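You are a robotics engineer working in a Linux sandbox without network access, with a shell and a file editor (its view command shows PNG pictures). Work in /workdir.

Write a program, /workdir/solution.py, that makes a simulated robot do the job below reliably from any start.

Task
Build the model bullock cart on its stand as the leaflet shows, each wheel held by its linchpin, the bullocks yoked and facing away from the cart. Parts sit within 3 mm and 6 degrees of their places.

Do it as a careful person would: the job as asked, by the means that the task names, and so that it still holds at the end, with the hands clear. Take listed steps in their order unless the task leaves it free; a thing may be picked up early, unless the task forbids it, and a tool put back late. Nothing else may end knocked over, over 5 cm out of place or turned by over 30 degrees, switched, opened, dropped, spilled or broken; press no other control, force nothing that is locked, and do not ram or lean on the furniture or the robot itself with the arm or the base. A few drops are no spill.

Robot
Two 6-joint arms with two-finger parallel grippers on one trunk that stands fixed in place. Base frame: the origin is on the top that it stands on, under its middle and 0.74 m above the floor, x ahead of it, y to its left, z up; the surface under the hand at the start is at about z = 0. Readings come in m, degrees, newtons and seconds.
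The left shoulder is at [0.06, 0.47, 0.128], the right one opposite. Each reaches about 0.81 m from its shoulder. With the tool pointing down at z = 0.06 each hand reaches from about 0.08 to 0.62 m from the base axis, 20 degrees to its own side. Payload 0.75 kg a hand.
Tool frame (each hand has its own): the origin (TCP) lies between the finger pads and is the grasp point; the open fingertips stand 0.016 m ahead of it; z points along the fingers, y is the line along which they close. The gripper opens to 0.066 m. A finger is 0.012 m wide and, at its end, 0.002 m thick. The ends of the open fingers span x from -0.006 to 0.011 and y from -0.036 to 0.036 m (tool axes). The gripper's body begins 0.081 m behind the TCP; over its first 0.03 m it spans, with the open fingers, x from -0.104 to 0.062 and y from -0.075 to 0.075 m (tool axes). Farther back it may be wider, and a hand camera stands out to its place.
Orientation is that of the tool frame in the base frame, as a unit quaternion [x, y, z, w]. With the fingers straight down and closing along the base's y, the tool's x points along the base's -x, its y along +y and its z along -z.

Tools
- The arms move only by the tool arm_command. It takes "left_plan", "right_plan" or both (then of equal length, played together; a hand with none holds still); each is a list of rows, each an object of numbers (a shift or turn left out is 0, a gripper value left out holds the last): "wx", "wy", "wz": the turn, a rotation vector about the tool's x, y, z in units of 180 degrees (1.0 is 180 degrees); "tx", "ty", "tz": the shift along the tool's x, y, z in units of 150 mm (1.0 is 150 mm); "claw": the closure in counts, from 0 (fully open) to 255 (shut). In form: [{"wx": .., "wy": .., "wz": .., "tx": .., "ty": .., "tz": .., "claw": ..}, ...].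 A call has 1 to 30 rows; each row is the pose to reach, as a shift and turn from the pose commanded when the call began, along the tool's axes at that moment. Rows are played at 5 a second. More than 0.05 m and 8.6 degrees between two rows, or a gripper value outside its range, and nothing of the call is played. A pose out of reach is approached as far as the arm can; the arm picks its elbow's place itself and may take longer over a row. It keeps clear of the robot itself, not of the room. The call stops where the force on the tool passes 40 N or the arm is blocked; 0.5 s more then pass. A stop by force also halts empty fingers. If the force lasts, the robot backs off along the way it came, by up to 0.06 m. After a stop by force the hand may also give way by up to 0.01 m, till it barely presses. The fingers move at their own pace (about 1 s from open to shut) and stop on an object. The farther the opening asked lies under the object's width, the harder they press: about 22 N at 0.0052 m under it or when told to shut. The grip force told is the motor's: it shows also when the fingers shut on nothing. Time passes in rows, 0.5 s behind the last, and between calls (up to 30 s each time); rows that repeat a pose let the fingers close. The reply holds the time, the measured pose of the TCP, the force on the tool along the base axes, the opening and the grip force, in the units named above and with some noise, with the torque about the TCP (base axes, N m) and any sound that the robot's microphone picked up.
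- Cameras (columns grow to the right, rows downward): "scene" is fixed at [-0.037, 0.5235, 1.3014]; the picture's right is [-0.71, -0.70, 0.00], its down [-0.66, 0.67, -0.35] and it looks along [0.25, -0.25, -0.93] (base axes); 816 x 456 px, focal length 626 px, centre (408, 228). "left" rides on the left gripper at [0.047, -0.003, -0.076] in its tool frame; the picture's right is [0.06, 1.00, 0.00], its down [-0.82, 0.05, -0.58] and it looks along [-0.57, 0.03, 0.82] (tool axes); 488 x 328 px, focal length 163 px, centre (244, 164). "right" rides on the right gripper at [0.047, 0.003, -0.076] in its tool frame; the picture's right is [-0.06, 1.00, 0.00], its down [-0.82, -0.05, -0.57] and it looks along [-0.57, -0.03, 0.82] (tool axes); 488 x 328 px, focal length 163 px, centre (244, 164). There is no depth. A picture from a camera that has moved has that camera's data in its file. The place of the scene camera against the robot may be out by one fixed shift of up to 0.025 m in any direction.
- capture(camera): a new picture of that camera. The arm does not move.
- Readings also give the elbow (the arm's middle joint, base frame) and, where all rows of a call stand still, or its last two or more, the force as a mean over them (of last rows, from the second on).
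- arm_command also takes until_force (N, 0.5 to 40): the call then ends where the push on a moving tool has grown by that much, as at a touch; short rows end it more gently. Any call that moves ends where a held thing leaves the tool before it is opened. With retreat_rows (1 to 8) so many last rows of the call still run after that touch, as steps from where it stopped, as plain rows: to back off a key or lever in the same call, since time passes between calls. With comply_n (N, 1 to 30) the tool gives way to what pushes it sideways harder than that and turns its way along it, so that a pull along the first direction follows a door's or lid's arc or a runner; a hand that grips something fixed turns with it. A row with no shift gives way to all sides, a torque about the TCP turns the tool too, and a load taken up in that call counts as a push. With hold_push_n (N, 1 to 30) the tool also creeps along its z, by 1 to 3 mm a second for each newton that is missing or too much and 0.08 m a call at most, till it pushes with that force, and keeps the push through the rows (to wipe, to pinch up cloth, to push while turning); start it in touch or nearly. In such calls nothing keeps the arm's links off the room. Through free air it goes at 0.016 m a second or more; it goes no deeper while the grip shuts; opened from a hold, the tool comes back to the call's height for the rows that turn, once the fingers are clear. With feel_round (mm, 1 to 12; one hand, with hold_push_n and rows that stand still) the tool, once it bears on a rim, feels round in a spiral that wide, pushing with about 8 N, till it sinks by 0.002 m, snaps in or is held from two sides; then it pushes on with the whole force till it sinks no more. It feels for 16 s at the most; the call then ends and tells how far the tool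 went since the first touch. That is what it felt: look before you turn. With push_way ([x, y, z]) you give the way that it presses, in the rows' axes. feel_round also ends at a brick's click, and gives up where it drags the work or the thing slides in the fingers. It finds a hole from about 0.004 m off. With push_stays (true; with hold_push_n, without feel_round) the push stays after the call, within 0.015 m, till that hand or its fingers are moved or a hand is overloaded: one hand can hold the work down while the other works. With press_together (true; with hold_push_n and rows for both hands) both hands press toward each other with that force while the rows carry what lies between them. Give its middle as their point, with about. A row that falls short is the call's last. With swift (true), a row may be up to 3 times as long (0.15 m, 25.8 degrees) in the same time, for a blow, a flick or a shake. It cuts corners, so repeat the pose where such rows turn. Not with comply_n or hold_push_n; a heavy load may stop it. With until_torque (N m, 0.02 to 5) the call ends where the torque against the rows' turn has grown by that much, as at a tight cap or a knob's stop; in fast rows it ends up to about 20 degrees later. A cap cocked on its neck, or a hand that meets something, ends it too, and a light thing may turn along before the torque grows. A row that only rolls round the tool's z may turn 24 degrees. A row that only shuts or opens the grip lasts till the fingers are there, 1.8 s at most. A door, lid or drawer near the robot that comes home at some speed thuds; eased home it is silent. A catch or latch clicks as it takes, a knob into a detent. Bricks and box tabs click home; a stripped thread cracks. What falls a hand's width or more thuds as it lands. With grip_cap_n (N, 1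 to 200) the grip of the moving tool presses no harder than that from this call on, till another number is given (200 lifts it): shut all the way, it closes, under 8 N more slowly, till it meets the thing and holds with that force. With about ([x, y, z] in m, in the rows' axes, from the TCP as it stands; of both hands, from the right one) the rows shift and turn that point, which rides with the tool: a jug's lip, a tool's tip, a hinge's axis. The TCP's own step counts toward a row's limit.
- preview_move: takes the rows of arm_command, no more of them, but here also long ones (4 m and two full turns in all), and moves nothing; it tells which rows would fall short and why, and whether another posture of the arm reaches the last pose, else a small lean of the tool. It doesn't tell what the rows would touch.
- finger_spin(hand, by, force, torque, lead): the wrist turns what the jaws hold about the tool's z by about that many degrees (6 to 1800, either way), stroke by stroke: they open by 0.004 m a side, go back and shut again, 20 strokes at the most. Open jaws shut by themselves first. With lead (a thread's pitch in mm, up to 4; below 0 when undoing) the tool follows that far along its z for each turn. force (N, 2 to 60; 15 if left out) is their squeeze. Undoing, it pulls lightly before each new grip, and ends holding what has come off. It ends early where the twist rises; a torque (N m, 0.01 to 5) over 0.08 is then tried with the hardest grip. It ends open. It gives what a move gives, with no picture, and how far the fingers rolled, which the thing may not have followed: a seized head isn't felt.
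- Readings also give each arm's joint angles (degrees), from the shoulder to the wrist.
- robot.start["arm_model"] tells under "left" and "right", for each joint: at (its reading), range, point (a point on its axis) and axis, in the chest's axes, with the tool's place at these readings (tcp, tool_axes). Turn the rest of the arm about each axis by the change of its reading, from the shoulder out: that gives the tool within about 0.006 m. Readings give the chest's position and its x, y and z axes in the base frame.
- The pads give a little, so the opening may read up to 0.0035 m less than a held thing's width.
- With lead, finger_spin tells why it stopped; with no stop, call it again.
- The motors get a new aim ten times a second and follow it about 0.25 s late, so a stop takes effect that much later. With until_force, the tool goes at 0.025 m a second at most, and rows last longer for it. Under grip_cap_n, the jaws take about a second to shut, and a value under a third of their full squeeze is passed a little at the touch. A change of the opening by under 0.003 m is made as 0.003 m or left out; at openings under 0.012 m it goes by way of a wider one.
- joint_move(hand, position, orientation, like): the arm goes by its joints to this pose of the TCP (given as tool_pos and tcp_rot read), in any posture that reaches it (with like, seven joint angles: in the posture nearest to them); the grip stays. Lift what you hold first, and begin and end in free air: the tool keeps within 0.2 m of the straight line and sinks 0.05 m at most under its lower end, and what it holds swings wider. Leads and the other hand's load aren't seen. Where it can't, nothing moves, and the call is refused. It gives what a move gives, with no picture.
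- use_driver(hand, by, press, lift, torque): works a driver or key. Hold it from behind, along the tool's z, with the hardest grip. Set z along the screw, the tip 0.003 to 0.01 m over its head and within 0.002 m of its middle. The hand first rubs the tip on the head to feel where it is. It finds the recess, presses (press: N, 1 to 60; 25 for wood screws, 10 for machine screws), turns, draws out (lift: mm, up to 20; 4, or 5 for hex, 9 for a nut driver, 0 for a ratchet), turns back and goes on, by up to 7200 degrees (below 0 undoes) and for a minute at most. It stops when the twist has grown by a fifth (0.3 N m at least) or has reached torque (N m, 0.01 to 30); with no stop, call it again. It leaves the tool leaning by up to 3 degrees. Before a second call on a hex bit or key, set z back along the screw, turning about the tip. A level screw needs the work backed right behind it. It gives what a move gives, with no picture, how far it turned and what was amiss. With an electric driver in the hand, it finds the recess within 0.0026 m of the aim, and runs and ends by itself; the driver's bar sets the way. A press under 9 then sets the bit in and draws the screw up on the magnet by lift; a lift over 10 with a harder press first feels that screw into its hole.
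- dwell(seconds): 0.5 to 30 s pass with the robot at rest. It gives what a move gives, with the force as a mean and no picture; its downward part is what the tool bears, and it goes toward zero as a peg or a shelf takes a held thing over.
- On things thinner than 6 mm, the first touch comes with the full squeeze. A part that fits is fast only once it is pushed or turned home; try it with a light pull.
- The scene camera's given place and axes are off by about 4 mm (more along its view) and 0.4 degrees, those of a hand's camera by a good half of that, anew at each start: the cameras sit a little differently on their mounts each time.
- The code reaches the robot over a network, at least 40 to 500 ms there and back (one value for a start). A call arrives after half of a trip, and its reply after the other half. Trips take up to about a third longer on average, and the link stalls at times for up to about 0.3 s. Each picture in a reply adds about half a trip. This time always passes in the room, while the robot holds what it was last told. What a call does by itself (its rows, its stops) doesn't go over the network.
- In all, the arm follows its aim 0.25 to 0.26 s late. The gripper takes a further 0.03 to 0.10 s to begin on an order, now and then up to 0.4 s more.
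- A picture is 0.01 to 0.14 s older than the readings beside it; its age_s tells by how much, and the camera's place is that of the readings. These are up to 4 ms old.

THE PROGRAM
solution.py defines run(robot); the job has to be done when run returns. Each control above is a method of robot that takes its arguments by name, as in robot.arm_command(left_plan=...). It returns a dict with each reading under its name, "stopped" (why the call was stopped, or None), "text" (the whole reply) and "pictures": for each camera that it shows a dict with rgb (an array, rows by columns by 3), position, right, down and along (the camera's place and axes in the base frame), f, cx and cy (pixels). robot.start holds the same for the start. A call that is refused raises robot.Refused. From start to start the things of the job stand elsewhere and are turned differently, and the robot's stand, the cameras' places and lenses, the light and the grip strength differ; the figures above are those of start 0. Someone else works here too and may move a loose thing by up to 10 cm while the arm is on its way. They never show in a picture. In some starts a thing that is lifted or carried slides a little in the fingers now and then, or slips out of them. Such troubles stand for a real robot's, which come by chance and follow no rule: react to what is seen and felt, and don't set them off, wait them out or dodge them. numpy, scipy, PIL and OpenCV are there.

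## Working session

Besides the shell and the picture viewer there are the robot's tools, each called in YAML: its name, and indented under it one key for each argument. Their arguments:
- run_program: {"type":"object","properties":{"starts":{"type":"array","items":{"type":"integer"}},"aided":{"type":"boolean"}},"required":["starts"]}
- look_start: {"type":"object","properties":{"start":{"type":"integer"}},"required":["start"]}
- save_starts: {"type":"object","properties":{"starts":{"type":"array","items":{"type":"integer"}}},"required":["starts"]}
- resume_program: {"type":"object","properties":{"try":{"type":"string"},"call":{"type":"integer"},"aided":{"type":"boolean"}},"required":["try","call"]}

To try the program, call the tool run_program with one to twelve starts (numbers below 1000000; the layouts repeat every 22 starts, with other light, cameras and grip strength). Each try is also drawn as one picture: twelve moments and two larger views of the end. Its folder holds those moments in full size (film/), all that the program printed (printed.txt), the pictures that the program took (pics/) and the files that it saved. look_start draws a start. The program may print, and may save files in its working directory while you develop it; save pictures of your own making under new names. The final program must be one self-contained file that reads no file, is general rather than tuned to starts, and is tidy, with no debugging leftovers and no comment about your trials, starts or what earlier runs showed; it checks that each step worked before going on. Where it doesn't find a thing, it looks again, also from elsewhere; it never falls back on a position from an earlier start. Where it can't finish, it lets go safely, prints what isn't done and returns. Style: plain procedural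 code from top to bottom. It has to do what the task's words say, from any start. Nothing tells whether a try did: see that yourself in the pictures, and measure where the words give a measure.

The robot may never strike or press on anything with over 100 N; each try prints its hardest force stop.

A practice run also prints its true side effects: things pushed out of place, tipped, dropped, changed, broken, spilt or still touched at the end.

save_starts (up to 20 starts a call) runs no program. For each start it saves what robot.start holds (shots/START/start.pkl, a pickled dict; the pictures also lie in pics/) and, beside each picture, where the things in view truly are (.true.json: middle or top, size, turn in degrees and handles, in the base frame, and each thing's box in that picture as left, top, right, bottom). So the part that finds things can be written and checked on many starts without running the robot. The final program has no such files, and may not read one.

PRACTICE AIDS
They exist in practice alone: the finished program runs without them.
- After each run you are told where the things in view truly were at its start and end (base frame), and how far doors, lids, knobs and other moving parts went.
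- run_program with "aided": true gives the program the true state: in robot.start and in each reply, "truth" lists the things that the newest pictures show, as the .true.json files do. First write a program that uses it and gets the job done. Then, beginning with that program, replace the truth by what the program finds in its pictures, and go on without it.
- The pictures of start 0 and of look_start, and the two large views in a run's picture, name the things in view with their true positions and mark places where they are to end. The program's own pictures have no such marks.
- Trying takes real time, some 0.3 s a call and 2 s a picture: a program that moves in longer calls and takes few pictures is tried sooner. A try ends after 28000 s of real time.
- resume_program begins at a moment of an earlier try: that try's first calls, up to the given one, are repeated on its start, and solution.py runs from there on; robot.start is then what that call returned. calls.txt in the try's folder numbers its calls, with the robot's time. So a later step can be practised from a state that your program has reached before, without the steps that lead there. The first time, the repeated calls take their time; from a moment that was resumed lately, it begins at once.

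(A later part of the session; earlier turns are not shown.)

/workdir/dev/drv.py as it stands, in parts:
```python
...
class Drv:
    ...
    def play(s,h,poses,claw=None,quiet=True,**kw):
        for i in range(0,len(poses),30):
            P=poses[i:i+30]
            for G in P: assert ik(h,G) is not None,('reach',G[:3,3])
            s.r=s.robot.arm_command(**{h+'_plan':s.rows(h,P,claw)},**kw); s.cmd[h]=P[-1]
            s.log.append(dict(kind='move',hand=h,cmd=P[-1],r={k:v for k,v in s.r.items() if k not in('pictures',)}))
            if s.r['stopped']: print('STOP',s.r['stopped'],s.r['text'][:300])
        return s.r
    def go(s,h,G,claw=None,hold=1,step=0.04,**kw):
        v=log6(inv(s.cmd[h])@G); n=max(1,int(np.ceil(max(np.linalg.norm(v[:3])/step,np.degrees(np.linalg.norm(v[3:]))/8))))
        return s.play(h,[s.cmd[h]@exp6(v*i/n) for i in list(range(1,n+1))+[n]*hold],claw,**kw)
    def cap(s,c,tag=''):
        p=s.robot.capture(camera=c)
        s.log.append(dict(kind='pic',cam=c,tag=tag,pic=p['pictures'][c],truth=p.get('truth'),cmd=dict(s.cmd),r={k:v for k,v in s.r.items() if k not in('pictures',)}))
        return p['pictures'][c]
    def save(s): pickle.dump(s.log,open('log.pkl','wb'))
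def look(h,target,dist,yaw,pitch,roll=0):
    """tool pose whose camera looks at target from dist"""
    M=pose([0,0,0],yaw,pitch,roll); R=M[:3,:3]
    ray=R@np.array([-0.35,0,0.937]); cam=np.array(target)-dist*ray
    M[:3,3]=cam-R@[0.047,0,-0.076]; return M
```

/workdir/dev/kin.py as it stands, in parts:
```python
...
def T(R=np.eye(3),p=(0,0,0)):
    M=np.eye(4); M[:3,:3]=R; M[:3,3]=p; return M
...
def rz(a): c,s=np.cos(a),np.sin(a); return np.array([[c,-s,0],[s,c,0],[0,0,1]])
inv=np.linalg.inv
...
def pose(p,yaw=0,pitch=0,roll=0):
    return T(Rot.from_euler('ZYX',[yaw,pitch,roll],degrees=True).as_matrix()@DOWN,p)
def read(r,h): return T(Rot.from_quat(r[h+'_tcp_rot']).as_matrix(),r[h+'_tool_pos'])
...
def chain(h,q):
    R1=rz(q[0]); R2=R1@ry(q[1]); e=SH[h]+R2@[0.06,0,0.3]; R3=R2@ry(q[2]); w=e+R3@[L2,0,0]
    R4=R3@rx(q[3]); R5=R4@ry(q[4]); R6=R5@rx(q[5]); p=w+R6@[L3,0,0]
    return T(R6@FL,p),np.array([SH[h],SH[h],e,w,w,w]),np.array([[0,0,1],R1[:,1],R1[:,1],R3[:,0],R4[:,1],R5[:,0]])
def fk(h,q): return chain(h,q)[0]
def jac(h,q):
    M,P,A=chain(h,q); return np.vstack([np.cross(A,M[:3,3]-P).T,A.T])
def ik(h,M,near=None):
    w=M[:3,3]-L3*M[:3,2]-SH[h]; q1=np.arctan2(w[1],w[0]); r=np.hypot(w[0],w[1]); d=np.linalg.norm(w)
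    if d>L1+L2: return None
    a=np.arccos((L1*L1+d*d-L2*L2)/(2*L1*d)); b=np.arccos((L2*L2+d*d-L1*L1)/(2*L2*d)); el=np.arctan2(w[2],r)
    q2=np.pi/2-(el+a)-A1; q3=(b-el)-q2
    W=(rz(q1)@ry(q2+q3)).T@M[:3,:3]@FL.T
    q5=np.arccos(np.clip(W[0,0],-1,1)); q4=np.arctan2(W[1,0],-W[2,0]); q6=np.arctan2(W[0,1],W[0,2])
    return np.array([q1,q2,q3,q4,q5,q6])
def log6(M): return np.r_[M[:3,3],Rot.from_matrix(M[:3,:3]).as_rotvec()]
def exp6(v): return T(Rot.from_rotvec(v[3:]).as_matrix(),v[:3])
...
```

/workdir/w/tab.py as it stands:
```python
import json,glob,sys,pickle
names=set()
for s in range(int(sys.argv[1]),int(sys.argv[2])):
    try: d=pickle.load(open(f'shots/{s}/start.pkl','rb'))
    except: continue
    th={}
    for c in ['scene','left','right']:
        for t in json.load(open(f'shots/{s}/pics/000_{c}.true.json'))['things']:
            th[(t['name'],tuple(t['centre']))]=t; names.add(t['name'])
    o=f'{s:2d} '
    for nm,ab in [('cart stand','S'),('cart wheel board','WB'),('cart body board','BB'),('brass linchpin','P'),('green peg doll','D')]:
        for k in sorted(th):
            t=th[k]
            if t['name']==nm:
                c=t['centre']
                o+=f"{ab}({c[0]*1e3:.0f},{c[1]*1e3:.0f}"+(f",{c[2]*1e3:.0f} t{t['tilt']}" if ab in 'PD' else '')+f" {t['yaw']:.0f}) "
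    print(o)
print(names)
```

```bash
cd /workdir/dev; cat > t4.py <<'E'
from vis import *
import pickle
from scipy.optimize import least_squares
np.set_printoptions(precision=2,suppress=True,linewidth=220)
for st in(0,12):
  rows,W,X0=pickle.load(open(f'../w/kin{st}.pkl','rb')); Xn=exp6(X0)
  rows=[r for r in rows if r[0][2]>np.radians(-60)]
  Q=[ik('left',r[3]@inv(Xn)) for r in rows]
  def grav(q):
    M,P,A=chain('left',q); cm=[(P[1]+P[2])/2,(P[2]+P[3])/2,P[3]+.1*M[:3,2]]; ms=[.8,.7,.7]
    return np.array([sum(m*np.cross(c-P[j],[0,0,-9.8])@A[j] for k,(m,c) in enumerate(zip(ms,cm)) if k>=[0,0,1,2,2,2][j]) for j in range(6)])
  G=[grav(q) for q in Q]
  for name,use in(('offs',[]),('sag',['s']),('gain',['g']),('sag+back',['s','b']),('sag+gain',['s','g']),('sag+base',['s','t']),('all',['s','g','b','t'])):
    def res(x,show=False):
        X=Xn@exp6(x[6:12]); Wx=W@exp6(np.r_[x[12:14],0,0,0,x[14]]); out=[]
        for r,q,g in zip(rows,Q,G):
            qq=q+x[:6]+('s' in use)*x[15:21]*g+('g' in use)*x[21:27]*q+('b' in use)*x[27:33]*np.sign(r[1])
            Cm=exp6(np.r_[x[33:36],x[36:38],0]*('t' in use))@fk('left',qq)@X
            e=log6(inv(Cm@T(np.eye(3),[0,0,.15]))@Wx@inv(r[4])@T(np.eye(3),[0,0,.15])); out.append(e*[1e3,1e3,1e3,57.3,57.3,57.3])
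        if show: return np.array(out)
        return np.r_[(np.array(out)/[.2,.2,.2,.1,.1,.1]).ravel(),x/np.r_[[.07]*6,[.002]*3,[.005]*3,.001,.001,.01,[.02]*6,[.02]*6,[.02]*6,[.003]*3,[.01]*2]]
    x=least_squares(res,np.zeros(38),loss='soft_l1').x; R=res(x,True)
    print(st,name,'rms',R.std(0),'off',np.degrees(x[:6]),'cam',x[6:9]*1e3,np.degrees(x[9:12]),'W',x[12:14]*1e3,np.degrees(x[14]).round(2))
    print('      ',*[(k,np.degrees(x[a:a+6])) for k,a in(('s',15),('g',21),('b',27)) if k in use],(x[33:36]*1e3,np.degrees(x[36:38])) if 't' in use else '')
E
python3 t4.py
```

```text
0 offs rms [0.79 0.47 0.4  0.18 0.31 0.1 ] off [-1.69  0.27 -0.24  4.42 -0.13  0.98] cam [-3.05  0.34  0.52] [-0.03 -0.06  0.  ] W [ 0.7  -2.31] -0.4
       
0 sag rms [0.78 0.48 0.4  0.18 0.31 0.08] off [-1.67  0.16 -0.36  4.41 -0.05  1.01] cam [-3.    0.1   0.87] [-0.04 -0.06 -0.  ] W [ 0.73 -2.65] -0.4
       ('s', array([-0.  ,  0.01,  0.04,  0.37,  0.26,  0.  ])) 
0 gain rms [0.79 0.47 0.4  0.18 0.31 0.08] off [-1.71  0.24 -0.29  4.41  0.09  1.02] cam [-3.03  0.11  0.79] [-0.04 -0.07 -0.01] W [ 0.71 -2.46] -0.42
       ('g', array([-0.04,  0.03,  0.  , -0.23, -0.1 ,  0.  ])) 
0 sag+back rms [0.78 0.47 0.4  0.18 0.32 0.08] off [-1.66  0.13 -0.32  4.4  -0.05  1.01] cam [-2.99  0.08  0.87] [-0.04 -0.06 -0.  ] W [ 0.74 -2.72] -0.39
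       ('s', array([-0.  ,  0.01,  0.03,  0.41,  0.24,  0.  ])) ('b', array([ 0.01, -0.  , -0.  ,  0.02, -0.  ,  0.03])) 
0 sag+gain rms [0.8  0.49 0.37 0.17 0.31 0.08] off [-1.78  0.86 -1.06  4.41  0.18  1.01] cam [-2.95  0.22  0.58] [-0.05 -0.07 -0.01] W [ 0.67 -2.22] -0.44
       ('s', array([ 0.  , -0.14,  0.25,  0.26, -0.37,  0.  ])) ('g', array([-0.1 ,  0.63, -0.04, -0.04, -0.2 , -0.01])) 
0 sag+base rms [0.78 0.45 0.39 0.16 0.31 0.1 ] off [-1.62 -0.04 -0.55  4.47  0.07  0.99] cam [-3.17  0.48  0.26] [-0.07 -0.    0.04] W [ 0.01 -0.24] -0.33
       ('s', array([-0.  ,  0.01,  0.08,  0.23,  0.16,  0.  ])) (array([ 0.21, -2.9 , -0.94]), array([-0.03,  0.21]))
0 all rms [0.8  0.45 0.35 0.15 0.32 0.09] off [-1.7   0.49 -0.83  4.47  0.26  0.98] cam [-3.1   0.59 -0.08] [-0.07 -0.01  0.03] W [-0.01 -0.23] -0.34
       ('s', array([ 0.  , -0.12,  0.19,  0.24, -0.27,  0.  ])) ('g', array([-0.09,  0.49, -0.12,  0.01, -0.2 , -0.02])) ('b', array([ 0.01, -0.  ,  0.  ,  0.02,  0.  ,  0.03])) (array([ 0.09, -2.7 , -1.13]), array([0.01, 0.24]))
12 offs rms [2.89 3.62 3.68 0.32 0.24 0.4 ] off [ 1.48 -0.34  0.28 -5.29 -0.61 -0.99] cam [1.86 2.14 2.48] [-0.11 -0.08 -0.1 ] W [-0.43  3.96] 0.34
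       
12 sag rms [2.89 3.58 3.71 0.31 0.24 0.39] off [ 1.42 -0.05  0.48 -5.27 -0.57 -1.04] cam [1.83 2.18 2.45] [-0.12 -0.08 -0.1 ] W [-0.44  4.75] 0.33
       ('s', array([-0.  , -0.03, -0.12, -0.05,  0.07,  0.  ])) 
12 gain rms [2.86 3.62 3.73 0.32 0.24 0.37] off [ 1.66 -0.35  0.23 -5.27 -0.47 -1.06] cam [1.84 1.96 2.84] [-0.1  -0.08 -0.09] W [-0.42  4.11] 0.37
       ('g', array([ 0.22, -0.03,  0.04,  0.12, -0.06,  0.1 ])) 
12 sag+back rms [2.74 3.46 3.59 0.31 0.22 0.41] off [ 1.41 -0.03  0.5  -5.26 -0.61 -1.04] cam [1.86 2.34 2.22] [-0.13 -0.1  -0.1 ] W [-0.44  4.69] 0.32
       ('s', array([ 0.  , -0.03, -0.12, -0.09, -0.06,  0.  ])) ('b', array([-0.01, -0.06, -0.12, -0.03, -0.13,  0.03])) 
12 sag+gain rms [2.83 3.58 3.69 0.31 0.24 0.36] off [ 1.69 -0.08  0.6  -5.25 -0.27 -1.05] cam [1.85 2.07 2.63] [-0.1  -0.1  -0.11] W [-0.42  3.81] 0.37
       ('s', array([ 0.  , -0.07, -0.09,  0.13, -0.49, -0.  ])) ('g', array([ 0.24,  0.15, -0.1 ,  0.25, -0.26,  0.12])) 
12 sag+base rms [2.89 3.56 3.71 0.32 0.25 0.38] off [ 1.43  0.23  0.46 -5.26 -0.58 -1.03] cam [1.88 2.35 2.43] [-0.07 -0.09 -0.1 ] W [-0.    0.26] 0.33
       ('s', array([-0.  , -0.02, -0.1 ,  0.15,  0.11,  0.  ])) (array([-0.28,  3.45,  1.88]), array([-0.35, -0.26]))
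12 all rms [2.71 3.41 3.6  0.33 0.22 0.37] off [ 1.6  -0.45  0.8  -5.22 -0.26 -1.06] cam [1.82 2.66 1.96] [-0.07 -0.08 -0.09] W [-0.01  0.26] 0.3
       ('s', array([-0.  ,  0.01, -0.17,  0.05, -0.57, -0.  ])) ('g', array([ 0.23, -0.12, -0.06,  0.27, -0.2 ,  0.09])) ('b', array([-0.02, -0.05, -0.1 , -0.03, -0.1 ,  0.  ])) (array([-0.35,  3.51, -1.04]), array([-0.08,  0.02]))
```

```bash
cd /workdir/dev; sed -i "s/'rms',R.std(0)/'mad',1.48*np.median(abs(R),0),'out',(abs(R[:,:3]).max(1)>1).sum()/; s/for name,use in(.*/for name,use in(('offs',[]),('sag',['s']),('all',['s','g','b','t'])):/" t4.py; python3 t4.py | cut -c1-200
```

```text
0 offs mad [0.4  0.29 0.4  0.12 0.13 0.09] out 4 off [-1.69  0.27 -0.24  4.42 -0.13  0.98] cam [-3.05  0.34  0.52] [-0.03 -0.06  0.  ] W [ 0.7  -2.31] -0.4
       
0 sag mad [0.37 0.23 0.42 0.11 0.13 0.08] out 4 off [-1.67  0.16 -0.36  4.41 -0.05  1.01] cam [-3.    0.1   0.87] [-0.04 -0.06 -0.  ] W [ 0.73 -2.65] -0.4
       ('s', array([-0.  ,  0.01,  0.04,  0.37,  0.26,  0.  ])) 
0 all mad [0.33 0.27 0.28 0.09 0.13 0.07] out 4 off [-1.7   0.49 -0.83  4.47  0.26  0.98] cam [-3.1   0.59 -0.08] [-0.07 -0.01  0.03] W [-0.01 -0.23] -0.34
       ('s', array([ 0.  , -0.12,  0.19,  0.24, -0.27,  0.  ])) ('g', array([-0.09,  0.49, -0.12,  0.01, -0.2 , -0.02])) ('b', array([ 0.01, -0.  ,  0.  ,  0.02,  0.  ,  0.03])) (array([ 0.09, -2.7 , 
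12 offs mad [0.22 0.32 0.41 0.16 0.17 0.12] out 3 off [ 1.48 -0.34  0.28 -5.29 -0.61 -0.99] cam [1.86 2.14 2.48] [-0.11 -0.08 -0.1 ] W [-0.43  3.96] 0.34
       
12 sag mad [0.17 0.38 0.39 0.17 0.16 0.11] out 3 off [ 1.42 -0.05  0.48 -5.27 -0.57 -1.04] cam [1.83 2.18 2.45] [-0.12 -0.08 -0.1 ] W [-0.44  4.75] 0.33
       ('s', array([-0.  , -0.03, -0.12, -0.05,  0.07,  0.  ])) 
12 all mad [0.17 0.33 0.32 0.21 0.14 0.11] out 4 off [ 1.6  -0.45  0.8  -5.22 -0.26 -1.06] cam [1.82 2.66 1.96] [-0.07 -0.08 -0.09] W [-0.01  0.26] 0.3
       ('s', array([-0.  ,  0.01, -0.17,  0.05, -0.57, -0.  ])) ('g', array([ 0.23, -0.12, -0.06,  0.27, -0.2 ,  0.09])) ('b', array([-0.02, -0.05, -0.1 , -0.03, -0.1 ,  0.  ])) (array([-0.35,  3.51, 
```

```bash
cd /workdir; cat > solution.py <<'E'
import sys; sys.path.insert(0,'/workdir/dev')
from drv import *
def run(robot):
    d=Drv(robot)
    G=pose([0.38,0.22,0.17],10,-10)
    r=robot.joint_move(hand='left',position=G[:3,3].tolist(),orientation=Rot.from_matrix(G[:3,:3]).as_quat().tolist())
    print(r['text'][:700]); d.cmd['left']=G
    for i in range(4):
        r=robot.dwell(seconds=1+i); print(r['t'],r['left_tool_pos'],r['left_joint angles'],r['left_force'])
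    print(robot.preview_move(left_plan=d.rows('left',[pose([0.2,0.15,0.15]),pose([0.1,0.1,0.15])]))['text'])
    r=robot.preview_move(left_plan=d.rows('left',[pose([0.3,0.15,0.15])])); print(r)
    q0=ik('left',G)
    for j in range(6):
        q=q0.copy()
        for s in [1]*7+[-1]*14+[1]*7:
            q[j]+=s*np.radians(0.15 if j<3 else .25)
            d.play('left',[fk('left',q)]); d.log[-1]['j']=j
    d.save()
E
```

```text
(no output)
```

run_program:
  starts: [0]

```text
start 0: the program ran to its end; ended at 176 s after 175 calls; force stops 0; side effects: none; picture: runs/006_start0/film.png
truly, at the start (base frame, m): cart stand middle [0.328, 0.199, 0.04], turned -86.0 degrees; cart wheel middle [0.405, 0.525, 0.044], turned 0.0 degrees; brass linchpin middle [0.191, 0.578, 0.006], turned 168.0 degrees; cart side rail middle [0.416, -0.087, 0.026], turned -91.0 degrees; cart wheel middle [0.405, 0.45, 0.044], turned 0.0 degrees; brass linchpin middle [0.265, 0.47, 0.023], turned -90.0 degrees; cart side rail middle [0.415, -0.142, 0.026], turned -91.0 degrees; white toy bullock middle [0.394, 0.37, 0.047], turned -90.0 degrees; black toy bullock middle [0.417, -0.027, 0.047], turned -91.0 degrees; cart bed middle [0.354, 0.04, 0.035], turned -91.0 degrees; cart yoke middle [0.266, -0.088, 0.027], turned -91.0 degrees; cart body board middle [0.347, -0.04, 0.011], turned -91.0 degrees; cart leaflet middle [0.607, 0.179, 0.133], turned -91.0 degrees; green cloth middle [0.388, -0.278, 0.024], its own corners [[0.387, -0.268, 0.001], [0.304, -0.326, 0.002], [0.439, -0.246, 0.033], [0.515, -0.295, 0.001]], 17% lying open; cart wheel board middle [0.345, 0.45, 0.007], turned -90.0 degrees; yellow plug middle [0.259, -0.392, 0.02], turned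 -90.0 degrees
truly, at the end (base frame, m): cart stand middle [0.328, 0.199, 0.04], turned -86.0 degrees; cart wheel middle [0.405, 0.525, 0.044], turned 0.0 degrees; brass linchpin middle [0.191, 0.578, 0.006], turned 168.0 degrees; cart side rail middle [0.416, -0.087, 0.026], turned -91.0 degrees; cart wheel middle [0.405, 0.45, 0.044], turned 0.0 degrees; brass linchpin middle [0.265, 0.47, 0.023], turned -90.0 degrees; cart side rail middle [0.415, -0.142, 0.026], turned -91.0 degrees; white toy bullock middle [0.394, 0.37, 0.047], turned -90.0 degrees; black toy bullock middle [0.417, -0.027, 0.047], turned -91.0 degrees; cart bed middle [0.354, 0.04, 0.035], turned -91.0 degrees; cart yoke middle [0.266, -0.088, 0.027], turned -91.0 degrees; cart body board middle [0.347, -0.04, 0.011], turned -91.0 degrees; cart leaflet middle [0.607, 0.179, 0.133], turned -91.0 degrees; green cloth middle [0.388, -0.278, 0.024], its own corners [[0.387, -0.268, 0.001], [0.304, -0.326, 0.002], [0.439, -0.246, 0.033], [0.515, -0.295, 0.001]], 17% lying open; cart wheel board middle [0.345, 0.45, 0.007], turned -90.0 degrees; yellow plug middle [0.259, -0.392, 0.02], turned -90.0 degrees
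t: 1.2
left_tool_pos: [0.3795, 0.2197, 0.1592]
left_tcp_rot: [-0.087, 0.993, 0.018, 0.074]
left_force: [9.5, -8.0, 0.5]
left_moment: [0.09, 0.29, 0.07]
left_finger_gap: 0.066
left_finger_force: 0.1
left_joint angles: [41.8, 7.2, 0.0, 94.6, -7.8, 74.0, 53.6]
left_elbow: [0.1321, 0.4049, 0.418]
right_tool_pos: [0.3363, -0.1057, 0.2196]
right_tcp_rot: [-0.002, 1.0, -0.007, -0.005]
right_force: [-1.9, -2.4, -1.4]
right_moment: [0.27, -0.11, -0.01]
right_finger_gap: 0.066
right_finger_force: 0.2
right_joint angles: [52.8, 20.8, 0.0, 63.0, 0.1, 97.1, 52.5]
right_elbow: [0.158, -0.341, 0.3872]
chest position: [0.0001, 0.0, 0.1281]
chest axes: [[1.0, 0.0, 0.0], [0.0, 1.0, 0.0], [0.0, 0.0, 1.0]]
3.0 [0.3797, 0.2201, 0.1592] [41.8, 7.1, 0.0, 94.8, -8.0, 73.9, 53.7] [9.6, -7.7, 1.6]
5.7 [0.3795, 0.2202, 0.1593] [41.8, 7.1, 0.0, 94.9, -8.0, 73.8, 53.7] [7.6, -7.0, 0.5]
9.4 [0.3793, 0.2205, 0.1594] [41.8, 7.0, 0.0, 94.9, -8.0, 73.8, 53.7] [6.7, -5.2, 0.4]
14.2 [0.3792, 0.2206, 0.1597] [41.8, 6.9, 0.0, 95.0, -8.0, 73.8, 53.7] [5.6, -4.4, 0.5]
left hand would fall short: row 2 (row 2: the arm would meet the robot's body; short by 0.047 m and 0.0 degrees; no clear posture reaches the last pose from here; it does with the tool turned by [0.0, 15.0, 0.0] degrees about the base axes)
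{'stopped': None, 'text': 'every row is in reach', 'every row is in reach': '', 'pictures': {}}
```

```bash
cd /workdir/dev; cat > t5.py <<'E'
from kin import *
import pickle
np.set_printoptions(precision=2,suppress=True,linewidth=250)
L=pickle.load(open('../runs/006_start0/log.pkl','rb'))
def est(r,h,q):
    M=read(r,h)
    return ik(h,M)
for j in range(6):
    E=[e for e in L if e.get('j')==j]
    qc=np.degrees([ik('left',e['cmd']) for e in E]); qm=np.degrees([ik('left',read(e['r'],'left')) for e in E])
    ja=np.array([e['r']['left_joint angles'] for e in E])[:,[0,1,3,4,5,6]]*[-1,1,1,1,1,-1]-[0,0,90,0,0,0]
    tau=np.array([jac('left',np.radians(q)).T@np.r_[e['r']['left_force'],e['r']['left_moment']] for q,e in zip(qm,E)])
    print('joint',j); print(' cmd ',qc[:,j]-qc[0,j]); print(' ik  ',qm[:,j]-qc[0,j]); print(' ja  ',ja[:,j]-qc[0,j]); print(' tau ',tau[:,j])
print(ja[-1]-qm[-1])
E
python3 t5.py
```

```text
joint 0
 cmd  [ 0.    0.15  0.3   0.45  0.6   0.75  0.9   0.75  0.6   0.45  0.3   0.15  0.   -0.15 -0.3  -0.45 -0.6  -0.75 -0.9  -1.05 -1.2  -1.05 -0.9  -0.75 -0.6  -0.45 -0.3  -0.15]
 ik   [-0.08 -0.05  0.14  0.46  0.55  0.74  0.71  0.72  0.71  0.71  0.54  0.3   0.28  0.13 -0.06 -0.23 -0.31 -0.5  -0.62 -0.7  -0.85 -0.87 -0.86 -0.77 -0.64 -0.48 -0.33 -0.11]
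 ja   [-0.1 -0.1  0.1  0.5  0.6  0.8  0.7  0.7  0.7  0.7  0.6  0.3  0.3  0.1 -0.  -0.2 -0.3 -0.4 -0.6 -0.7 -0.8 -0.8 -0.8 -0.8 -0.6 -0.4 -0.3 -0.1]
 tau  [-0.24 -0.28  0.12 -0.26 -0.12  0.41 -0.14  0.09 -0.11  0.19  0.05  0.24 -0.52 -0.34 -0.15  0.12  0.02 -0.14 -0.21 -0.03  0.02 -0.25 -0.05 -0.14  0.12 -0.2  -0.13  0.01]
joint 1
 cmd  [ 0.    0.15  0.3   0.45  0.6   0.75  0.9   0.75  0.6   0.45  0.3   0.15  0.   -0.15 -0.3  -0.45 -0.6  -0.75 -0.9  -1.05 -1.2  -1.05 -0.9  -0.75 -0.6  -0.45 -0.3  -0.15]
 ik   [0.85 0.83 0.84 0.82 0.81 0.84 1.25 1.28 1.26 1.21 1.22 1.21 1.18 1.19 1.14 1.14 1.06 0.86 0.85 0.33 0.32 0.24 0.27 0.23 0.22 0.17 0.16 0.21]
 ja   [0.91 0.91 0.91 0.91 0.91 0.91 1.31 1.31 1.31 1.31 1.31 1.31 1.31 1.31 1.31 1.21 1.21 0.91 0.91 0.41 0.41 0.31 0.31 0.31 0.31 0.31 0.31 0.31]
 tau  [-0.01  0.45 -0.62 -1.22 -0.21 -1.55 -0.07 -0.12  0.43  0.91  0.42  0.69  1.34  1.01  1.6   1.76  1.87  1.05  1.65  0.3   1.04  0.44 -0.02  0.15  0.38  0.23 -0.61 -0.15]
joint 2
 cmd  [ 0.    0.15  0.3   0.45  0.6   0.75  0.9   0.75  0.6   0.45  0.3   0.15  0.   -0.15 -0.3  -0.45 -0.6  -0.75 -0.9  -1.05 -1.2  -1.05 -0.9  -0.75 -0.6  -0.45 -0.3  -0.15]
 ik   [ 0.29  0.23  0.35  0.49  0.69  0.85  1.03  1.07  1.06  1.06  1.01  0.64  0.63  0.67  0.5   0.45  0.18  0.06 -0.01 -0.31 -0.31 -0.36 -0.34 -0.34 -0.33 -0.3  -0.04  0.  ]
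 ja   [ 0.09  0.19  0.19  0.39  0.59  0.69  0.89  0.99  0.89  0.89  0.89  0.49  0.49  0.49  0.39  0.39 -0.01 -0.11 -0.11 -0.41 -0.41 -0.51 -0.41 -0.41 -0.41 -0.41 -0.21 -0.11]
 tau  [-0.21 -0.58 -1.59 -1.73 -1.79 -2.06 -1.81  0.86  1.79  3.15  2.8   3.64  1.2   2.36  2.95  1.84  3.44  1.22  1.88  3.09  1.15 -0.46  0.29 -1.23 -0.35 -0.66 -2.05 -0.25]
joint 3
 cmd  [ 0.    0.25  0.5   0.75  1.    1.25  1.5   1.25  1.    0.75  0.5   0.25  0.   -0.25 -0.5  -0.75 -1.   -1.25 -1.5  -1.75 -2.   -1.75 -1.5  -1.25 -1.   -0.75 -0.5  -0.25]
 ik   [-0.16 -0.16 -0.08  0.25  0.6   0.69  0.85  0.85  0.85  0.85  0.51  0.26 -0.15 -0.24 -0.24 -0.64 -0.63 -1.22 -1.14 -1.81 -1.81 -1.81 -1.74 -1.57 -1.3  -1.23 -0.81 -0.56]
 ja   [-16.74 -16.74 -16.74 -17.04 -17.44 -17.44 -17.64 -17.74 -17.74 -17.74 -17.34 -17.14 -16.64 -16.64 -16.64 -16.14 -16.14 -15.64 -15.64 -15.04 -15.04 -15.04 -15.14 -15.24 -15.44 -15.64 -15.94 -16.34]
 tau  [-0.2  -0.11 -0.31 -0.05 -0.07 -0.11 -0.17 -0.06 -0.13  0.09  0.19  0.18  0.02  0.1   0.24  0.25  0.29  0.14  0.14  0.    0.16  0.11  0.08 -0.14 -0.16 -0.21 -0.17 -0.18]
joint 4
 cmd  [ 0.    0.25  0.5   0.75  1.    1.25  1.5   1.25  1.    0.75  0.5   0.25  0.   -0.25 -0.5  -0.75 -1.   -1.25 -1.5  -1.75 -2.   -1.75 -1.5  -1.25 -1.   -0.75 -0.5  -0.25]
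 ik   [ 0.04  0.16  0.47  0.59  0.82  1.05  1.28  1.37  1.38  0.97  0.98  0.84  0.43  0.13 -0.45 -0.46 -0.61 -0.79 -1.15 -1.3  -1.31 -1.57 -1.57 -1.47 -1.16 -1.06 -0.53 -0.54]
 ja   [ 0.1  0.2  0.5  0.5  0.8  1.1  1.3  1.3  1.3  0.9  0.9  0.8  0.4  0.  -0.4 -0.4 -0.7 -0.8 -1.1 -1.3 -1.3 -1.4 -1.4 -1.5 -1.  -1.  -0.6 -0.6]
 tau  [ 1.11 -0.56  0.91 -0.14 -0.03  0.16 -0.    0.41  1.35  0.57  1.29  1.01  0.71  0.19 -0.34  0.23  0.17  0.86  0.6   0.91  1.51  0.33 -0.07 -1.13  0.28 -0.35  0.32 -1.11]
joint 5
 cmd  [ 0.    0.25  0.5   0.75  1.    1.25  1.5   1.25  1.    0.75  0.5   0.25  0.   -0.25 -0.5  -0.75 -1.   -1.25 -1.5  -1.75 -2.   -1.75 -1.5  -1.25 -1.   -0.75 -0.5  -0.25]
 ik   [-0.12  0.32  0.33  0.36  0.83  1.16  1.22  1.22  1.21  0.86  0.87  0.56  0.37 -0.04 -0.04 -0.39 -0.57 -0.82 -1.06 -1.05 -1.41 -1.47 -1.47 -1.15 -1.16 -1.08 -0.57 -0.22]
 ja   [ 0.01  0.31  0.31  0.51  0.91  1.31  1.31  1.31  1.31  1.01  1.01  0.61  0.31  0.01  0.01 -0.29 -0.49 -0.79 -0.99 -0.99 -1.29 -1.49 -1.49 -1.09 -1.09 -0.99 -0.59 -0.19]
 tau  [ 0.03  0.01  0.02 -0.02  0.02  0.03  0.04 -0.01 -0.03  0.02  0.04  0.01  0.05 -0.02  0.05  0.04  0.04  0.04  0.02 -0.01  0.02  0.03  0.08  0.01  0.05 -0.06  0.01 -0.03]
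[ -0.    -0.02  -0.02 -16.02  -0.06   0.03]
```

```bash
cd /workdir; cat > solution.py <<'E'
import sys; sys.path.insert(0,'/workdir/dev')
from drv import *
np.set_printoptions(precision=2,suppress=True,linewidth=250)
def run(robot):
    d=Drv(robot); rng=np.random.default_rng(0)
    G=pose([0.38,0.22,0.17],10,-10)
    r=robot.joint_move(hand='left',position=G[:3,3].tolist(),orientation=Rot.from_matrix(G[:3,:3]).as_quat().tolist()); d.cmd['left']=G
    b=np.radians([.8,-1.6,1.2,1.5,1.5,1.5])
    pats={'A1':[1,1,0],'A2':[1,1,.5,0],'A4':[1,1,.75,.5,.25,0],'Abig':[2,2,1,0],'Asmall':[.7,.7,0],
      'B':[1,1,-.8,-.8,.65,.65,-.5,-.5,.4,.4,-.3,-.3,.2,.2,0],'Bf':[1.5,-1.4,1.3,-1.2,1.1,-1,.9,-.8,.7,-.6,.5,-.4,.3,-.2,.1,0]}
    for G in(pose([0.40,0.26,0.15]),pose([0.38,0.08,0.15],30,0)):
      d.go('left',G)
      for name,pat in pats.items():
        E=[];Q=[]
        for i in range(10):
            H=T(np.eye(3),rng.uniform(-.002,.002,3))@G; q=ik('left',H)
            r=d.play('left',[fk('left',q+b*a) for a in pat]); M=read(r,'left'); E.append((M-H)[:3,3]*1e3); Q.append(np.degrees(ik('left',M)-q))
        print(name,np.mean(E,0),np.std(E[1:],0),'q',np.mean(Q,0),np.std(Q[1:],0))
E
```

```text
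(no output)
```

run_program:
  starts: [0,5]
  aided: true

```text
start 0: the program crashed; ended at 277 s after 134 calls; force stops 0; side effects: none; picture: runs/007_start0/film.png
truly, at the start (base frame, m): cart stand middle [0.328, 0.199, 0.04], turned -86.0 degrees; cart wheel middle [0.405, 0.525, 0.044], turned 0.0 degrees; brass linchpin middle [0.191, 0.578, 0.006], turned 168.0 degrees; cart side rail middle [0.416, -0.087, 0.026], turned -91.0 degrees; cart wheel middle [0.405, 0.45, 0.044], turned 0.0 degrees; brass linchpin middle [0.265, 0.47, 0.023], turned -90.0 degrees; cart side rail middle [0.415, -0.142, 0.026], turned -91.0 degrees; white toy bullock middle [0.394, 0.37, 0.047], turned -90.0 degrees; black toy bullock middle [0.417, -0.027, 0.047], turned -91.0 degrees; cart bed middle [0.354, 0.04, 0.035], turned -91.0 degrees; cart yoke middle [0.266, -0.088, 0.027], turned -91.0 degrees; cart body board middle [0.347, -0.04, 0.011], turned -91.0 degrees; cart leaflet middle [0.607, 0.179, 0.133], turned -91.0 degrees; green cloth middle [0.388, -0.278, 0.024], its own corners [[0.387, -0.268, 0.001], [0.304, -0.326, 0.002], [0.439, -0.246, 0.033], [0.515, -0.295, 0.001]], 17% lying open; cart wheel board middle [0.345, 0.45, 0.007], turned -90.0 degrees; yellow plug middle [0.259, -0.392, 0.02], turned -90.0 degrees
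truly, at the end (base frame, m): cart stand middle [0.328, 0.199, 0.04], turned -86.0 degrees; cart wheel middle [0.405, 0.525, 0.044], turned 0.0 degrees; brass linchpin middle [0.191, 0.578, 0.006], turned 168.0 degrees; cart side rail middle [0.416, -0.087, 0.026], turned -91.0 degrees; cart wheel middle [0.405, 0.45, 0.044], turned 0.0 degrees; brass linchpin middle [0.265, 0.47, 0.023], turned -90.0 degrees; cart side rail middle [0.415, -0.142, 0.026], turned -91.0 degrees; white toy bullock middle [0.394, 0.37, 0.047], turned -90.0 degrees; black toy bullock middle [0.417, -0.027, 0.047], turned -91.0 degrees; cart bed middle [0.354, 0.04, 0.035], turned -91.0 degrees; cart yoke middle [0.266, -0.088, 0.027], turned -91.0 degrees; green peg doll middle [0.183, 0.403, 0.021], turned -133.0 degrees; cart body board middle [0.347, -0.04, 0.011], turned -91.0 degrees; cart leaflet middle [0.607, 0.179, 0.133], turned -91.0 degrees; green cloth middle [0.388, -0.278, 0.024], its own corners [[0.387, -0.268, 0.001], [0.304, -0.326, 0.002], [0.439, -0.246, 0.033], [0.515, -0.295, 0.001]], 17% lying open; yellow plug middle [0.259, -0.392, 0.02], turned -90.0 degrees
A1 [-3.65  3.49 -5.68] [0.3  0.57 0.31] q [0.07 0.21 0.83 0.17 0.32 0.07] [0.11 0.08 0.13 0.12 0.15 0.14]
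A2 [-3.36  3.7  -6.02] [0.25 0.35 0.24] q [0.14 0.26 0.84 0.13 0.27 0.16] [0.09 0.04 0.06 0.14 0.07 0.23]
A4 [-3.39  3.71 -5.68] [0.42 0.36 0.29] q [ 0.07  0.24  0.79  0.27  0.35 -0.03] [0.06 0.12 0.14 0.13 0.16 0.1 ]
Abig [-4.05  3.91 -5.85] [0.32 0.29 0.45] q [0.08 0.15 0.96 0.2  0.31 0.2 ] [0.06 0.09 0.12 0.12 0.15 0.12]
Asmall [-3.34  3.78 -6.39] [0.54 0.39 0.95] q [0.09 0.32 0.82 0.25 0.31 0.02] [0.1  0.2  0.12 0.15 0.18 0.15]
B [-1.67  1.58 -8.23] [0.54 0.28 0.45] q [ 0.07  0.82  0.49 -0.01  0.06  0.02] [0.08 0.06 0.1  0.12 0.05 0.12]
Bf [-1.61  1.04 -8.12] [0.61 0.52 0.55] q [ 0.02  0.85  0.44 -0.04  0.04 -0.08] [0.06 0.07 0.12 0.08 0.12 0.16]
A1 [-1.72  3.94 -7.39] [0.42 0.51 1.44] q [0.06 0.38 0.78 0.18 0.41 0.32] [0.04 0.09 0.26 0.1  0.18 0.14]
A2 [-1.58  4.02 -8.05] [0.43 0.5  0.65] q [0.1  0.34 0.98 0.14 0.18 0.15] [0.08 0.18 0.32 0.15 0.26 0.17]
A4 [-1.29  3.98 -7.62] [0.39 0.56 0.43] q [0.12 0.34 0.9  0.14 0.21 0.12] [0.13 0.07 0.17 0.18 0.14 0.16]
Abig [-2.14  4.13 -7.11] [0.72 0.63 0.42] q [0.04 0.19 1.06 0.17 0.21 0.21] [0.1  0.23 0.39 0.14 0.23 0.15]
Asmall [-1.05  3.65 -9.73] [0.5  0.75 1.88] q [0.11 0.63 0.81 0.15 0.2  0.2 ] [0.08 0.22 0.21 0.12 0.23 0.1 ]
B [ -1.16   1.45 -12.71] [0.42 0.26 1.15] q [-0.03  1.16  0.49  0.08  0.1   0.13] [0.06 0.15 0.11 0.12 0.12 0.14]
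Traceback (most recent call last):
  File "solution.py", line 17, in run
    r=d.play('left',[fk('left',q+b*a) for a in pat]); M=read(r,'left'); E.append((M-H)[:3,3]*1e3); Q.append(np.degrees(ik('left',M)-q))
  File "/workdir/dev/drv.py", line 17, in play
    s.r=s.robot.arm_command(**{h+'_plan':s.rows(h,P,claw)},**kw); s.cmd[h]=P[-1]
        ~~~~~~~~~~~~~~~~~~~^^^^^^^^^^^^^^^^^^^^^^^^^^^^^^^^^^^^^
Refused: row 2 steps farther than a row can; nothing moved

start 5: the program crashed; ended at 276 s after 134 calls; force stops 0; side effects: none; picture: runs/007_start5/film.png
truly, at the start (base frame, m): cart stand middle [0.335, 0.168, 0.04], turned -88.0 degrees; cart wheel middle [0.405, 0.475, 0.044], turned 0.0 degrees; brass linchpin middle [0.247, 0.537, 0.006], turned -101.0 degrees; cart side rail middle [0.365, -0.139, 0.026], turned -79.0 degrees; cart wheel middle [0.405, 0.4, 0.044], turned 0.0 degrees; brass linchpin middle [0.174, 0.415, 0.006], turned 142.0 degrees; cart side rail middle [0.375, -0.193, 0.026], turned -79.0 degrees; white toy bullock middle [0.394, 0.32, 0.047], turned -90.0 degrees; black toy bullock middle [0.353, -0.08, 0.047], turned -79.0 degrees; cart bed middle [0.277, -0.029, 0.035], turned -79.0 degrees; cart yoke middle [0.218, -0.172, 0.027], turned -79.0 degrees; green peg doll middle [0.39, 0.543, 0.021], turned 131.0 degrees; cart body board middle [0.287, -0.108, 0.011], turned -79.0 degrees; green cloth middle [0.388, -0.328, 0.024], its own corners [[0.388, -0.317, 0.001], [0.304, -0.376, 0.002], [0.439, -0.296, 0.033], [0.515, -0.345, 0.001]], 17% lying open; cart leaflet middle [0.601, 0.113, 0.133], turned -90.0 degrees; cart wheel board middle [0.345, 0.4, 0.007], turned -90.0 degrees
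truly, at the end (base frame, m): cart stand middle [0.335, 0.168, 0.04], turned -88.0 degrees; cart wheel middle [0.405, 0.475, 0.044], turned 0.0 degrees; brass linchpin middle [0.247, 0.537, 0.006], turned -101.0 degrees; cart side rail middle [0.365, -0.139, 0.026], turned -79.0 degrees; cart wheel middle [0.405, 0.4, 0.044], turned 0.0 degrees; brass linchpin middle [0.174, 0.415, 0.006], turned 142.0 degrees; cart side rail middle [0.375, -0.193, 0.026], turned -79.0 degrees; white toy bullock middle [0.394, 0.32, 0.047], turned -90.0 degrees; black toy bullock middle [0.353, -0.08, 0.047], turned -79.0 degrees; cart bed middle [0.277, -0.029, 0.035], turned -79.0 degrees; cart yoke middle [0.218, -0.172, 0.027], turned -79.0 degrees; green peg doll middle [0.39, 0.543, 0.021], turned 131.0 degrees; cart body board middle [0.287, -0.108, 0.011], turned -79.0 degrees; cart leaflet middle [0.601, 0.113, 0.133], turned -90.0 degrees; green cloth middle [0.388, -0.328, 0.024], its own corners [[0.388, -0.317, 0.001], [0.304, -0.376, 0.002], [0.439, -0.296, 0.033], [0.515, -0.345, 0.001]], 17% lying open; cart wheel board middle [0.345, 0.4, 0.007], turned -90.0 degrees
A1 [-3.96  3.59 -5.74] [0.45 0.66 0.48] q [0.05 0.18 0.9  0.2  0.32 0.07] [0.11 0.15 0.15 0.11 0.14 0.13]
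A2 [-3.44  3.75 -6.32] [0.32 0.14 0.24] q [0.1  0.24 0.93 0.2  0.18 0.1 ] [0.05 0.07 0.11 0.07 0.16 0.09]
A4 [-3.44  3.89 -5.96] [0.26 0.24 0.22] q [0.17 0.24 0.85 0.1  0.31 0.19] [0.06 0.09 0.13 0.11 0.15 0.09]
Abig [-3.85  3.46 -5.85] [0.21 0.44 0.39] q [0.05 0.25 0.82 0.18 0.38 0.16] [0.04 0.06 0.12 0.1  0.16 0.14]
Asmall [-3.65  3.94 -5.87] [0.34 0.24 0.54] q [0.12 0.25 0.82 0.17 0.4  0.14] [0.06 0.1  0.14 0.12 0.13 0.1 ]
B [-1.81  1.45 -8.55] [0.24 0.28 0.33] q [0.01 0.87 0.49 0.05 0.08 0.  ] [0.04 0.05 0.08 0.05 0.11 0.1 ]
Bf [-1.5   1.52 -8.04] [0.39 0.33 0.41] q [ 0.1   0.79  0.51 -0.06 -0.01  0.11] [0.08 0.05 0.09 0.11 0.12 0.14]
A1 [-2.19  4.41 -7.71] [0.21 0.39 0.82] q [0.07 0.3  0.99 0.15 0.37 0.35] [0.04 0.12 0.24 0.05 0.23 0.05]
A2 [-1.86  4.   -7.44] [0.38 0.46 0.32] q [0.09 0.37 0.81 0.1  0.41 0.13] [0.06 0.13 0.24 0.09 0.19 0.06]
A4 [-1.46  3.79 -7.44] [0.34 0.55 0.35] q [0.06 0.31 0.9  0.22 0.19 0.06] [0.03 0.07 0.12 0.07 0.13 0.15]
Abig [-2.07  3.89 -7.3 ] [0.29 0.46 0.5 ] q [0.   0.27 0.95 0.24 0.27 0.1 ] [0.06 0.04 0.13 0.1  0.14 0.13]
Asmall [ -1.68   3.65 -10.  ] [0.33 0.45 1.61] q [0.05 0.74 0.68 0.17 0.47 0.19] [0.06 0.2  0.16 0.08 0.12 0.18]
B [ -0.91   1.63 -12.96] [0.38 0.52 1.04] q [0.03 1.16 0.53 0.03 0.06 0.07] [0.1  0.14 0.16 0.14 0.14 0.21]
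Traceback (most recent call last):
  File "solution.py", line 17, in run
    r=d.play('left',[fk('left',q+b*a) for a in pat]); M=read(r,'left'); E.append((M-H)[:3,3]*1e3); Q.append(np.degrees(ik('left',M)-q))
  File "/workdir/dev/drv.py", line 17, in play
    s.r=s.robot.arm_command(**{h+'_plan':s.rows(h,P,claw)},**kw); s.cmd[h]=P[-1]
        ~~~~~~~~~~~~~~~~~~~^^^^^^^^^^^^^^^^^^^^^^^^^^^^^^^^^^^^^
Refused: row 2 steps farther than a row can; nothing moved
```

```bash
cd /workdir
cat >> dev/drv.py <<'E'
def hand_points(gap=0.066):
    P=[[x,s*(gap/2+y),z] for s in(1,-1) for x,y,z in[(-.006,0,.016),(.011,.003,.016),(-.012,.02,-.025),(.016,.02,-.025),(-.02,.04,-.06),(.022,.04,-.06),(0,0,-.02)]]
    P+=[[x,y,z] for x in(-.035,0,.035) for y in(-.075,-.035,0,.035,.075) for z in(-.081,-.11)]
    P+=[[x,y,z] for x in(-.104,-.07,.062) for y in(-.022,.022) for z in(-.081,-.11,-.14)]+[[.047,0,-.062]]
    return np.array(P)
def clear(G,truth,margin=0.012):
    P=hand_points()@G[:3,:3].T+G[:3,3]
    if P[:,2].min()<margin: return False
    for t in truth:
        if t['name']=='cart leaflet':
            if ((P[:,0]-0.72*P[:,2]>t['centre'][0]-0.0965-2*margin)&(abs(P[:,1]-t['centre'][1])<.23)&(P[:,2]<.29)).any(): return False
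            continue
        if 'size' not in t:
            if ((np.linalg.norm(P[:,:2]-t['centre'][:2],axis=1)<.13)&(P[:,2]<.08)).any(): return False
            continue
        sz=np.array(t['size'][:2]); 
        if t['tilt']>45: sz=np.array([t['size'][0],t['size'][2]])
        Q=(P-t['centre'])@rz(np.radians(t['yaw']))
        if ((abs(Q[:,:2])<sz/2+margin).all(1)&(P[:,2]<t['foot_top_z'][1]+margin)).any(): return False
    return True
def okq(h,G):
    q=ik(h,G)
    return q is not None and q[2]>np.radians(-58) and q[2]<np.radians(84) and .3<q[4]<2.1 and abs(q[3])<1.9 and abs(q[5])<2.9
def sag(G): return T(np.eye(3),[0,0,.008])@G
def safe_go(d,h,G,truth,margin=0.014):
    if not okq(h,G): return False
    for lift in(0,.05,.1):
        A=d.cmd[h]; U=T(np.eye(3),[0,0,lift]); way=[A,U@A,U@G,G] if lift else [A,G]; path=[]
        for a,b in zip(way,way[1:]):
            v=log6(inv(a)@b); n=max(1,int(np.ceil(max(np.linalg.norm(v[:3])/.03,np.degrees(np.linalg.norm(v[3:]))/8))))
            path+=[a@exp6(v*i/n) for i in range(1,n+1)]
        if len(path)<29 and all(okq(h,P) and clear(P,truth,margin) for P in path) and 'every row' in d.robot.preview_move(**{h+'_plan':d.rows(h,path)})['text']:
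            r=d.play(h,path+[G]*2)
            if 'out of reach' in r['text']: resync(d,h,read(r,h))
            return True
    return False
def resync(d,h,G):
    d.r=d.robot.joint_move(hand=h,position=G[:3,3].tolist(),orientation=Rot.from_matrix(G[:3,:3]).as_quat().tolist()); d.cmd[h]=G
E
cat > solution.py <<'E'
import sys; sys.path.insert(0,'/workdir/dev')
from drv import *
def run(robot):
    d=Drv(robot); rng=np.random.default_rng(1); truth=list(robot.start['truth'])
    truth.append(dict(name='green peg doll',centre=[.182,.403,.021],size=[.014,.014,.041],yaw=0,tilt=0,foot_top_z=[0,.041]))
    def at(n,i=0): return np.array([t['centre'] for t in truth if t['name']==n][i])
    def tour(h,tg,n,dist,tag,yaw=(-110,110),tilt=50):
        k=0
        for it in range(3000):
            G=look(h,tg+rng.uniform(-.01,.01,3),rng.uniform(*dist),rng.uniform(*yaw),rng.uniform(-tilt,tilt),rng.uniform(-tilt,tilt))
            if okq(h,G) and clear(G,truth,.02) and safe_go(d,h,G,truth):
                d.cap(h,tag); k+=1
                if k==n: return
        print('few',tag,k)
    d.go('right',pose([0.28,-0.35,0.22]))
    tour('left',at('cart stand'),5,(.2,.3),'stand',tilt=30)
    tour('left',at('cart stand')+[.065,.05,.02],5,(.11,.15),'axle')
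    tour('left',at('white toy bullock'),9,(.13,.17),'white')
    tour('left',at('cart wheel'),8,(.13,.17),'wheel')
    tour('left',at('cart wheel board'),5,(.25,.32),'wboard',tilt=30)
    tour('left',at('brass linchpin',1),6,(.11,.14),'pin_up')
    tour('left',at('brass linchpin',0),7,(.11,.14),'pin_lie',(-170,170))
    tour('left',at('green peg doll'),6,(.12,.16),'doll',(-170,170))
    safe_go(d,'left',pose([.3,.47,.15]),truth)
    for c in(0,60,120,180,220,255,0):
        d.play('left',[d.cmd['left']]*6,c); d.cap('left',f'claw{c}')
    tour('right',at('cart body board'),5,(.25,.32),'bboard',tilt=30)
    tour('right',at('cart stand'),5,(.2,.32),'stand',tilt=60)
    tour('right',at('cart bed')+[.04,0,0],7,(.12,.2),'bed')
    tour('right',at('cart bed')-[.09,0,0],3,(.12,.16),'bed')
    tour('right',at('cart side rail'),8,(.12,.16),'rail')
    tour('right',at('cart yoke'),6,(.12,.16),'yoke')
    tour('right',at('black toy bullock'),5,(.13,.17),'black')
    safe_go(d,'right',pose([.3,-.1,.15]),truth)
    for c in(0,60,120,180,220,255,0):
        d.play('right',[d.cmd['right']]*6,c); d.cap('right',f'claw{c}')
    G=pose([.3,-.06,.17],80,-55); d.go('right',pose([.3,-.1,.2])); d.go('right',G)
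    d.go('left',pose([.3,.4,.2]))
    for y in(-90,-45,0,45,90):
        G=pose([.32,.12,.17],y); d.go('left',G,hold=2); d.cap('right','hand'); d.cap('scene','hand')
    d.save()
E
```

```text
(no output)
```

run_program:
  starts: [0]
  aided: true

```text
start 0: the program ran to its end; ended at 442 s after 379 calls; force stops 0; side effects: none; picture: runs/008_start0/film.png
truly, at the start (base frame, m): cart stand middle [0.328, 0.199, 0.04], turned -86.0 degrees; cart wheel middle [0.405, 0.525, 0.044], turned 0.0 degrees; brass linchpin middle [0.191, 0.578, 0.006], turned 168.0 degrees; cart side rail middle [0.416, -0.087, 0.026], turned -91.0 degrees; cart wheel middle [0.405, 0.45, 0.044], turned 0.0 degrees; brass linchpin middle [0.265, 0.47, 0.023], turned -90.0 degrees; cart side rail middle [0.415, -0.142, 0.026], turned -91.0 degrees; white toy bullock middle [0.394, 0.37, 0.047], turned -90.0 degrees; black toy bullock middle [0.417, -0.027, 0.047], turned -91.0 degrees; cart bed middle [0.354, 0.04, 0.035], turned -91.0 degrees; cart yoke middle [0.266, -0.088, 0.027], turned -91.0 degrees; cart body board middle [0.347, -0.04, 0.011], turned -91.0 degrees; cart leaflet middle [0.607, 0.179, 0.133], turned -91.0 degrees; green cloth middle [0.388, -0.278, 0.024], its own corners [[0.387, -0.268, 0.001], [0.304, -0.326, 0.002], [0.439, -0.246, 0.033], [0.515, -0.295, 0.001]], 17% lying open; cart wheel board middle [0.345, 0.45, 0.007], turned -90.0 degrees; yellow plug middle [0.259, -0.392, 0.02], turned -90.0 degrees
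truly, at the end (base frame, m): cart stand middle [0.328, 0.199, 0.04], turned -86.0 degrees; cart wheel middle [0.405, 0.525, 0.044], turned 0.0 degrees; brass linchpin middle [0.191, 0.578, 0.006], turned 168.0 degrees; cart side rail middle [0.416, -0.087, 0.026], turned -91.0 degrees; cart wheel middle [0.405, 0.45, 0.044], turned 0.0 degrees; brass linchpin middle [0.265, 0.47, 0.023], turned -90.0 degrees; cart side rail middle [0.415, -0.142, 0.026], turned -91.0 degrees; white toy bullock middle [0.394, 0.37, 0.047], turned -90.0 degrees; black toy bullock middle [0.417, -0.027, 0.047], turned -91.0 degrees; cart bed middle [0.354, 0.04, 0.035], turned -91.0 degrees; cart yoke middle [0.266, -0.088, 0.027], turned -91.0 degrees; green peg doll middle [0.183, 0.403, 0.021], turned -133.0 degrees; cart body board middle [0.347, -0.04, 0.011], turned -91.0 degrees; green cloth middle [0.388, -0.278, 0.024], its own corners [[0.387, -0.268, 0.001], [0.304, -0.326, 0.002], [0.439, -0.246, 0.033], [0.515, -0.295, 0.001]], 17% lying open; cart leaflet middle [0.607, 0.179, 0.133], turned -91.0 degrees; yellow plug middle [0.259, -0.392, 0.02], turned -90.0 degrees
```

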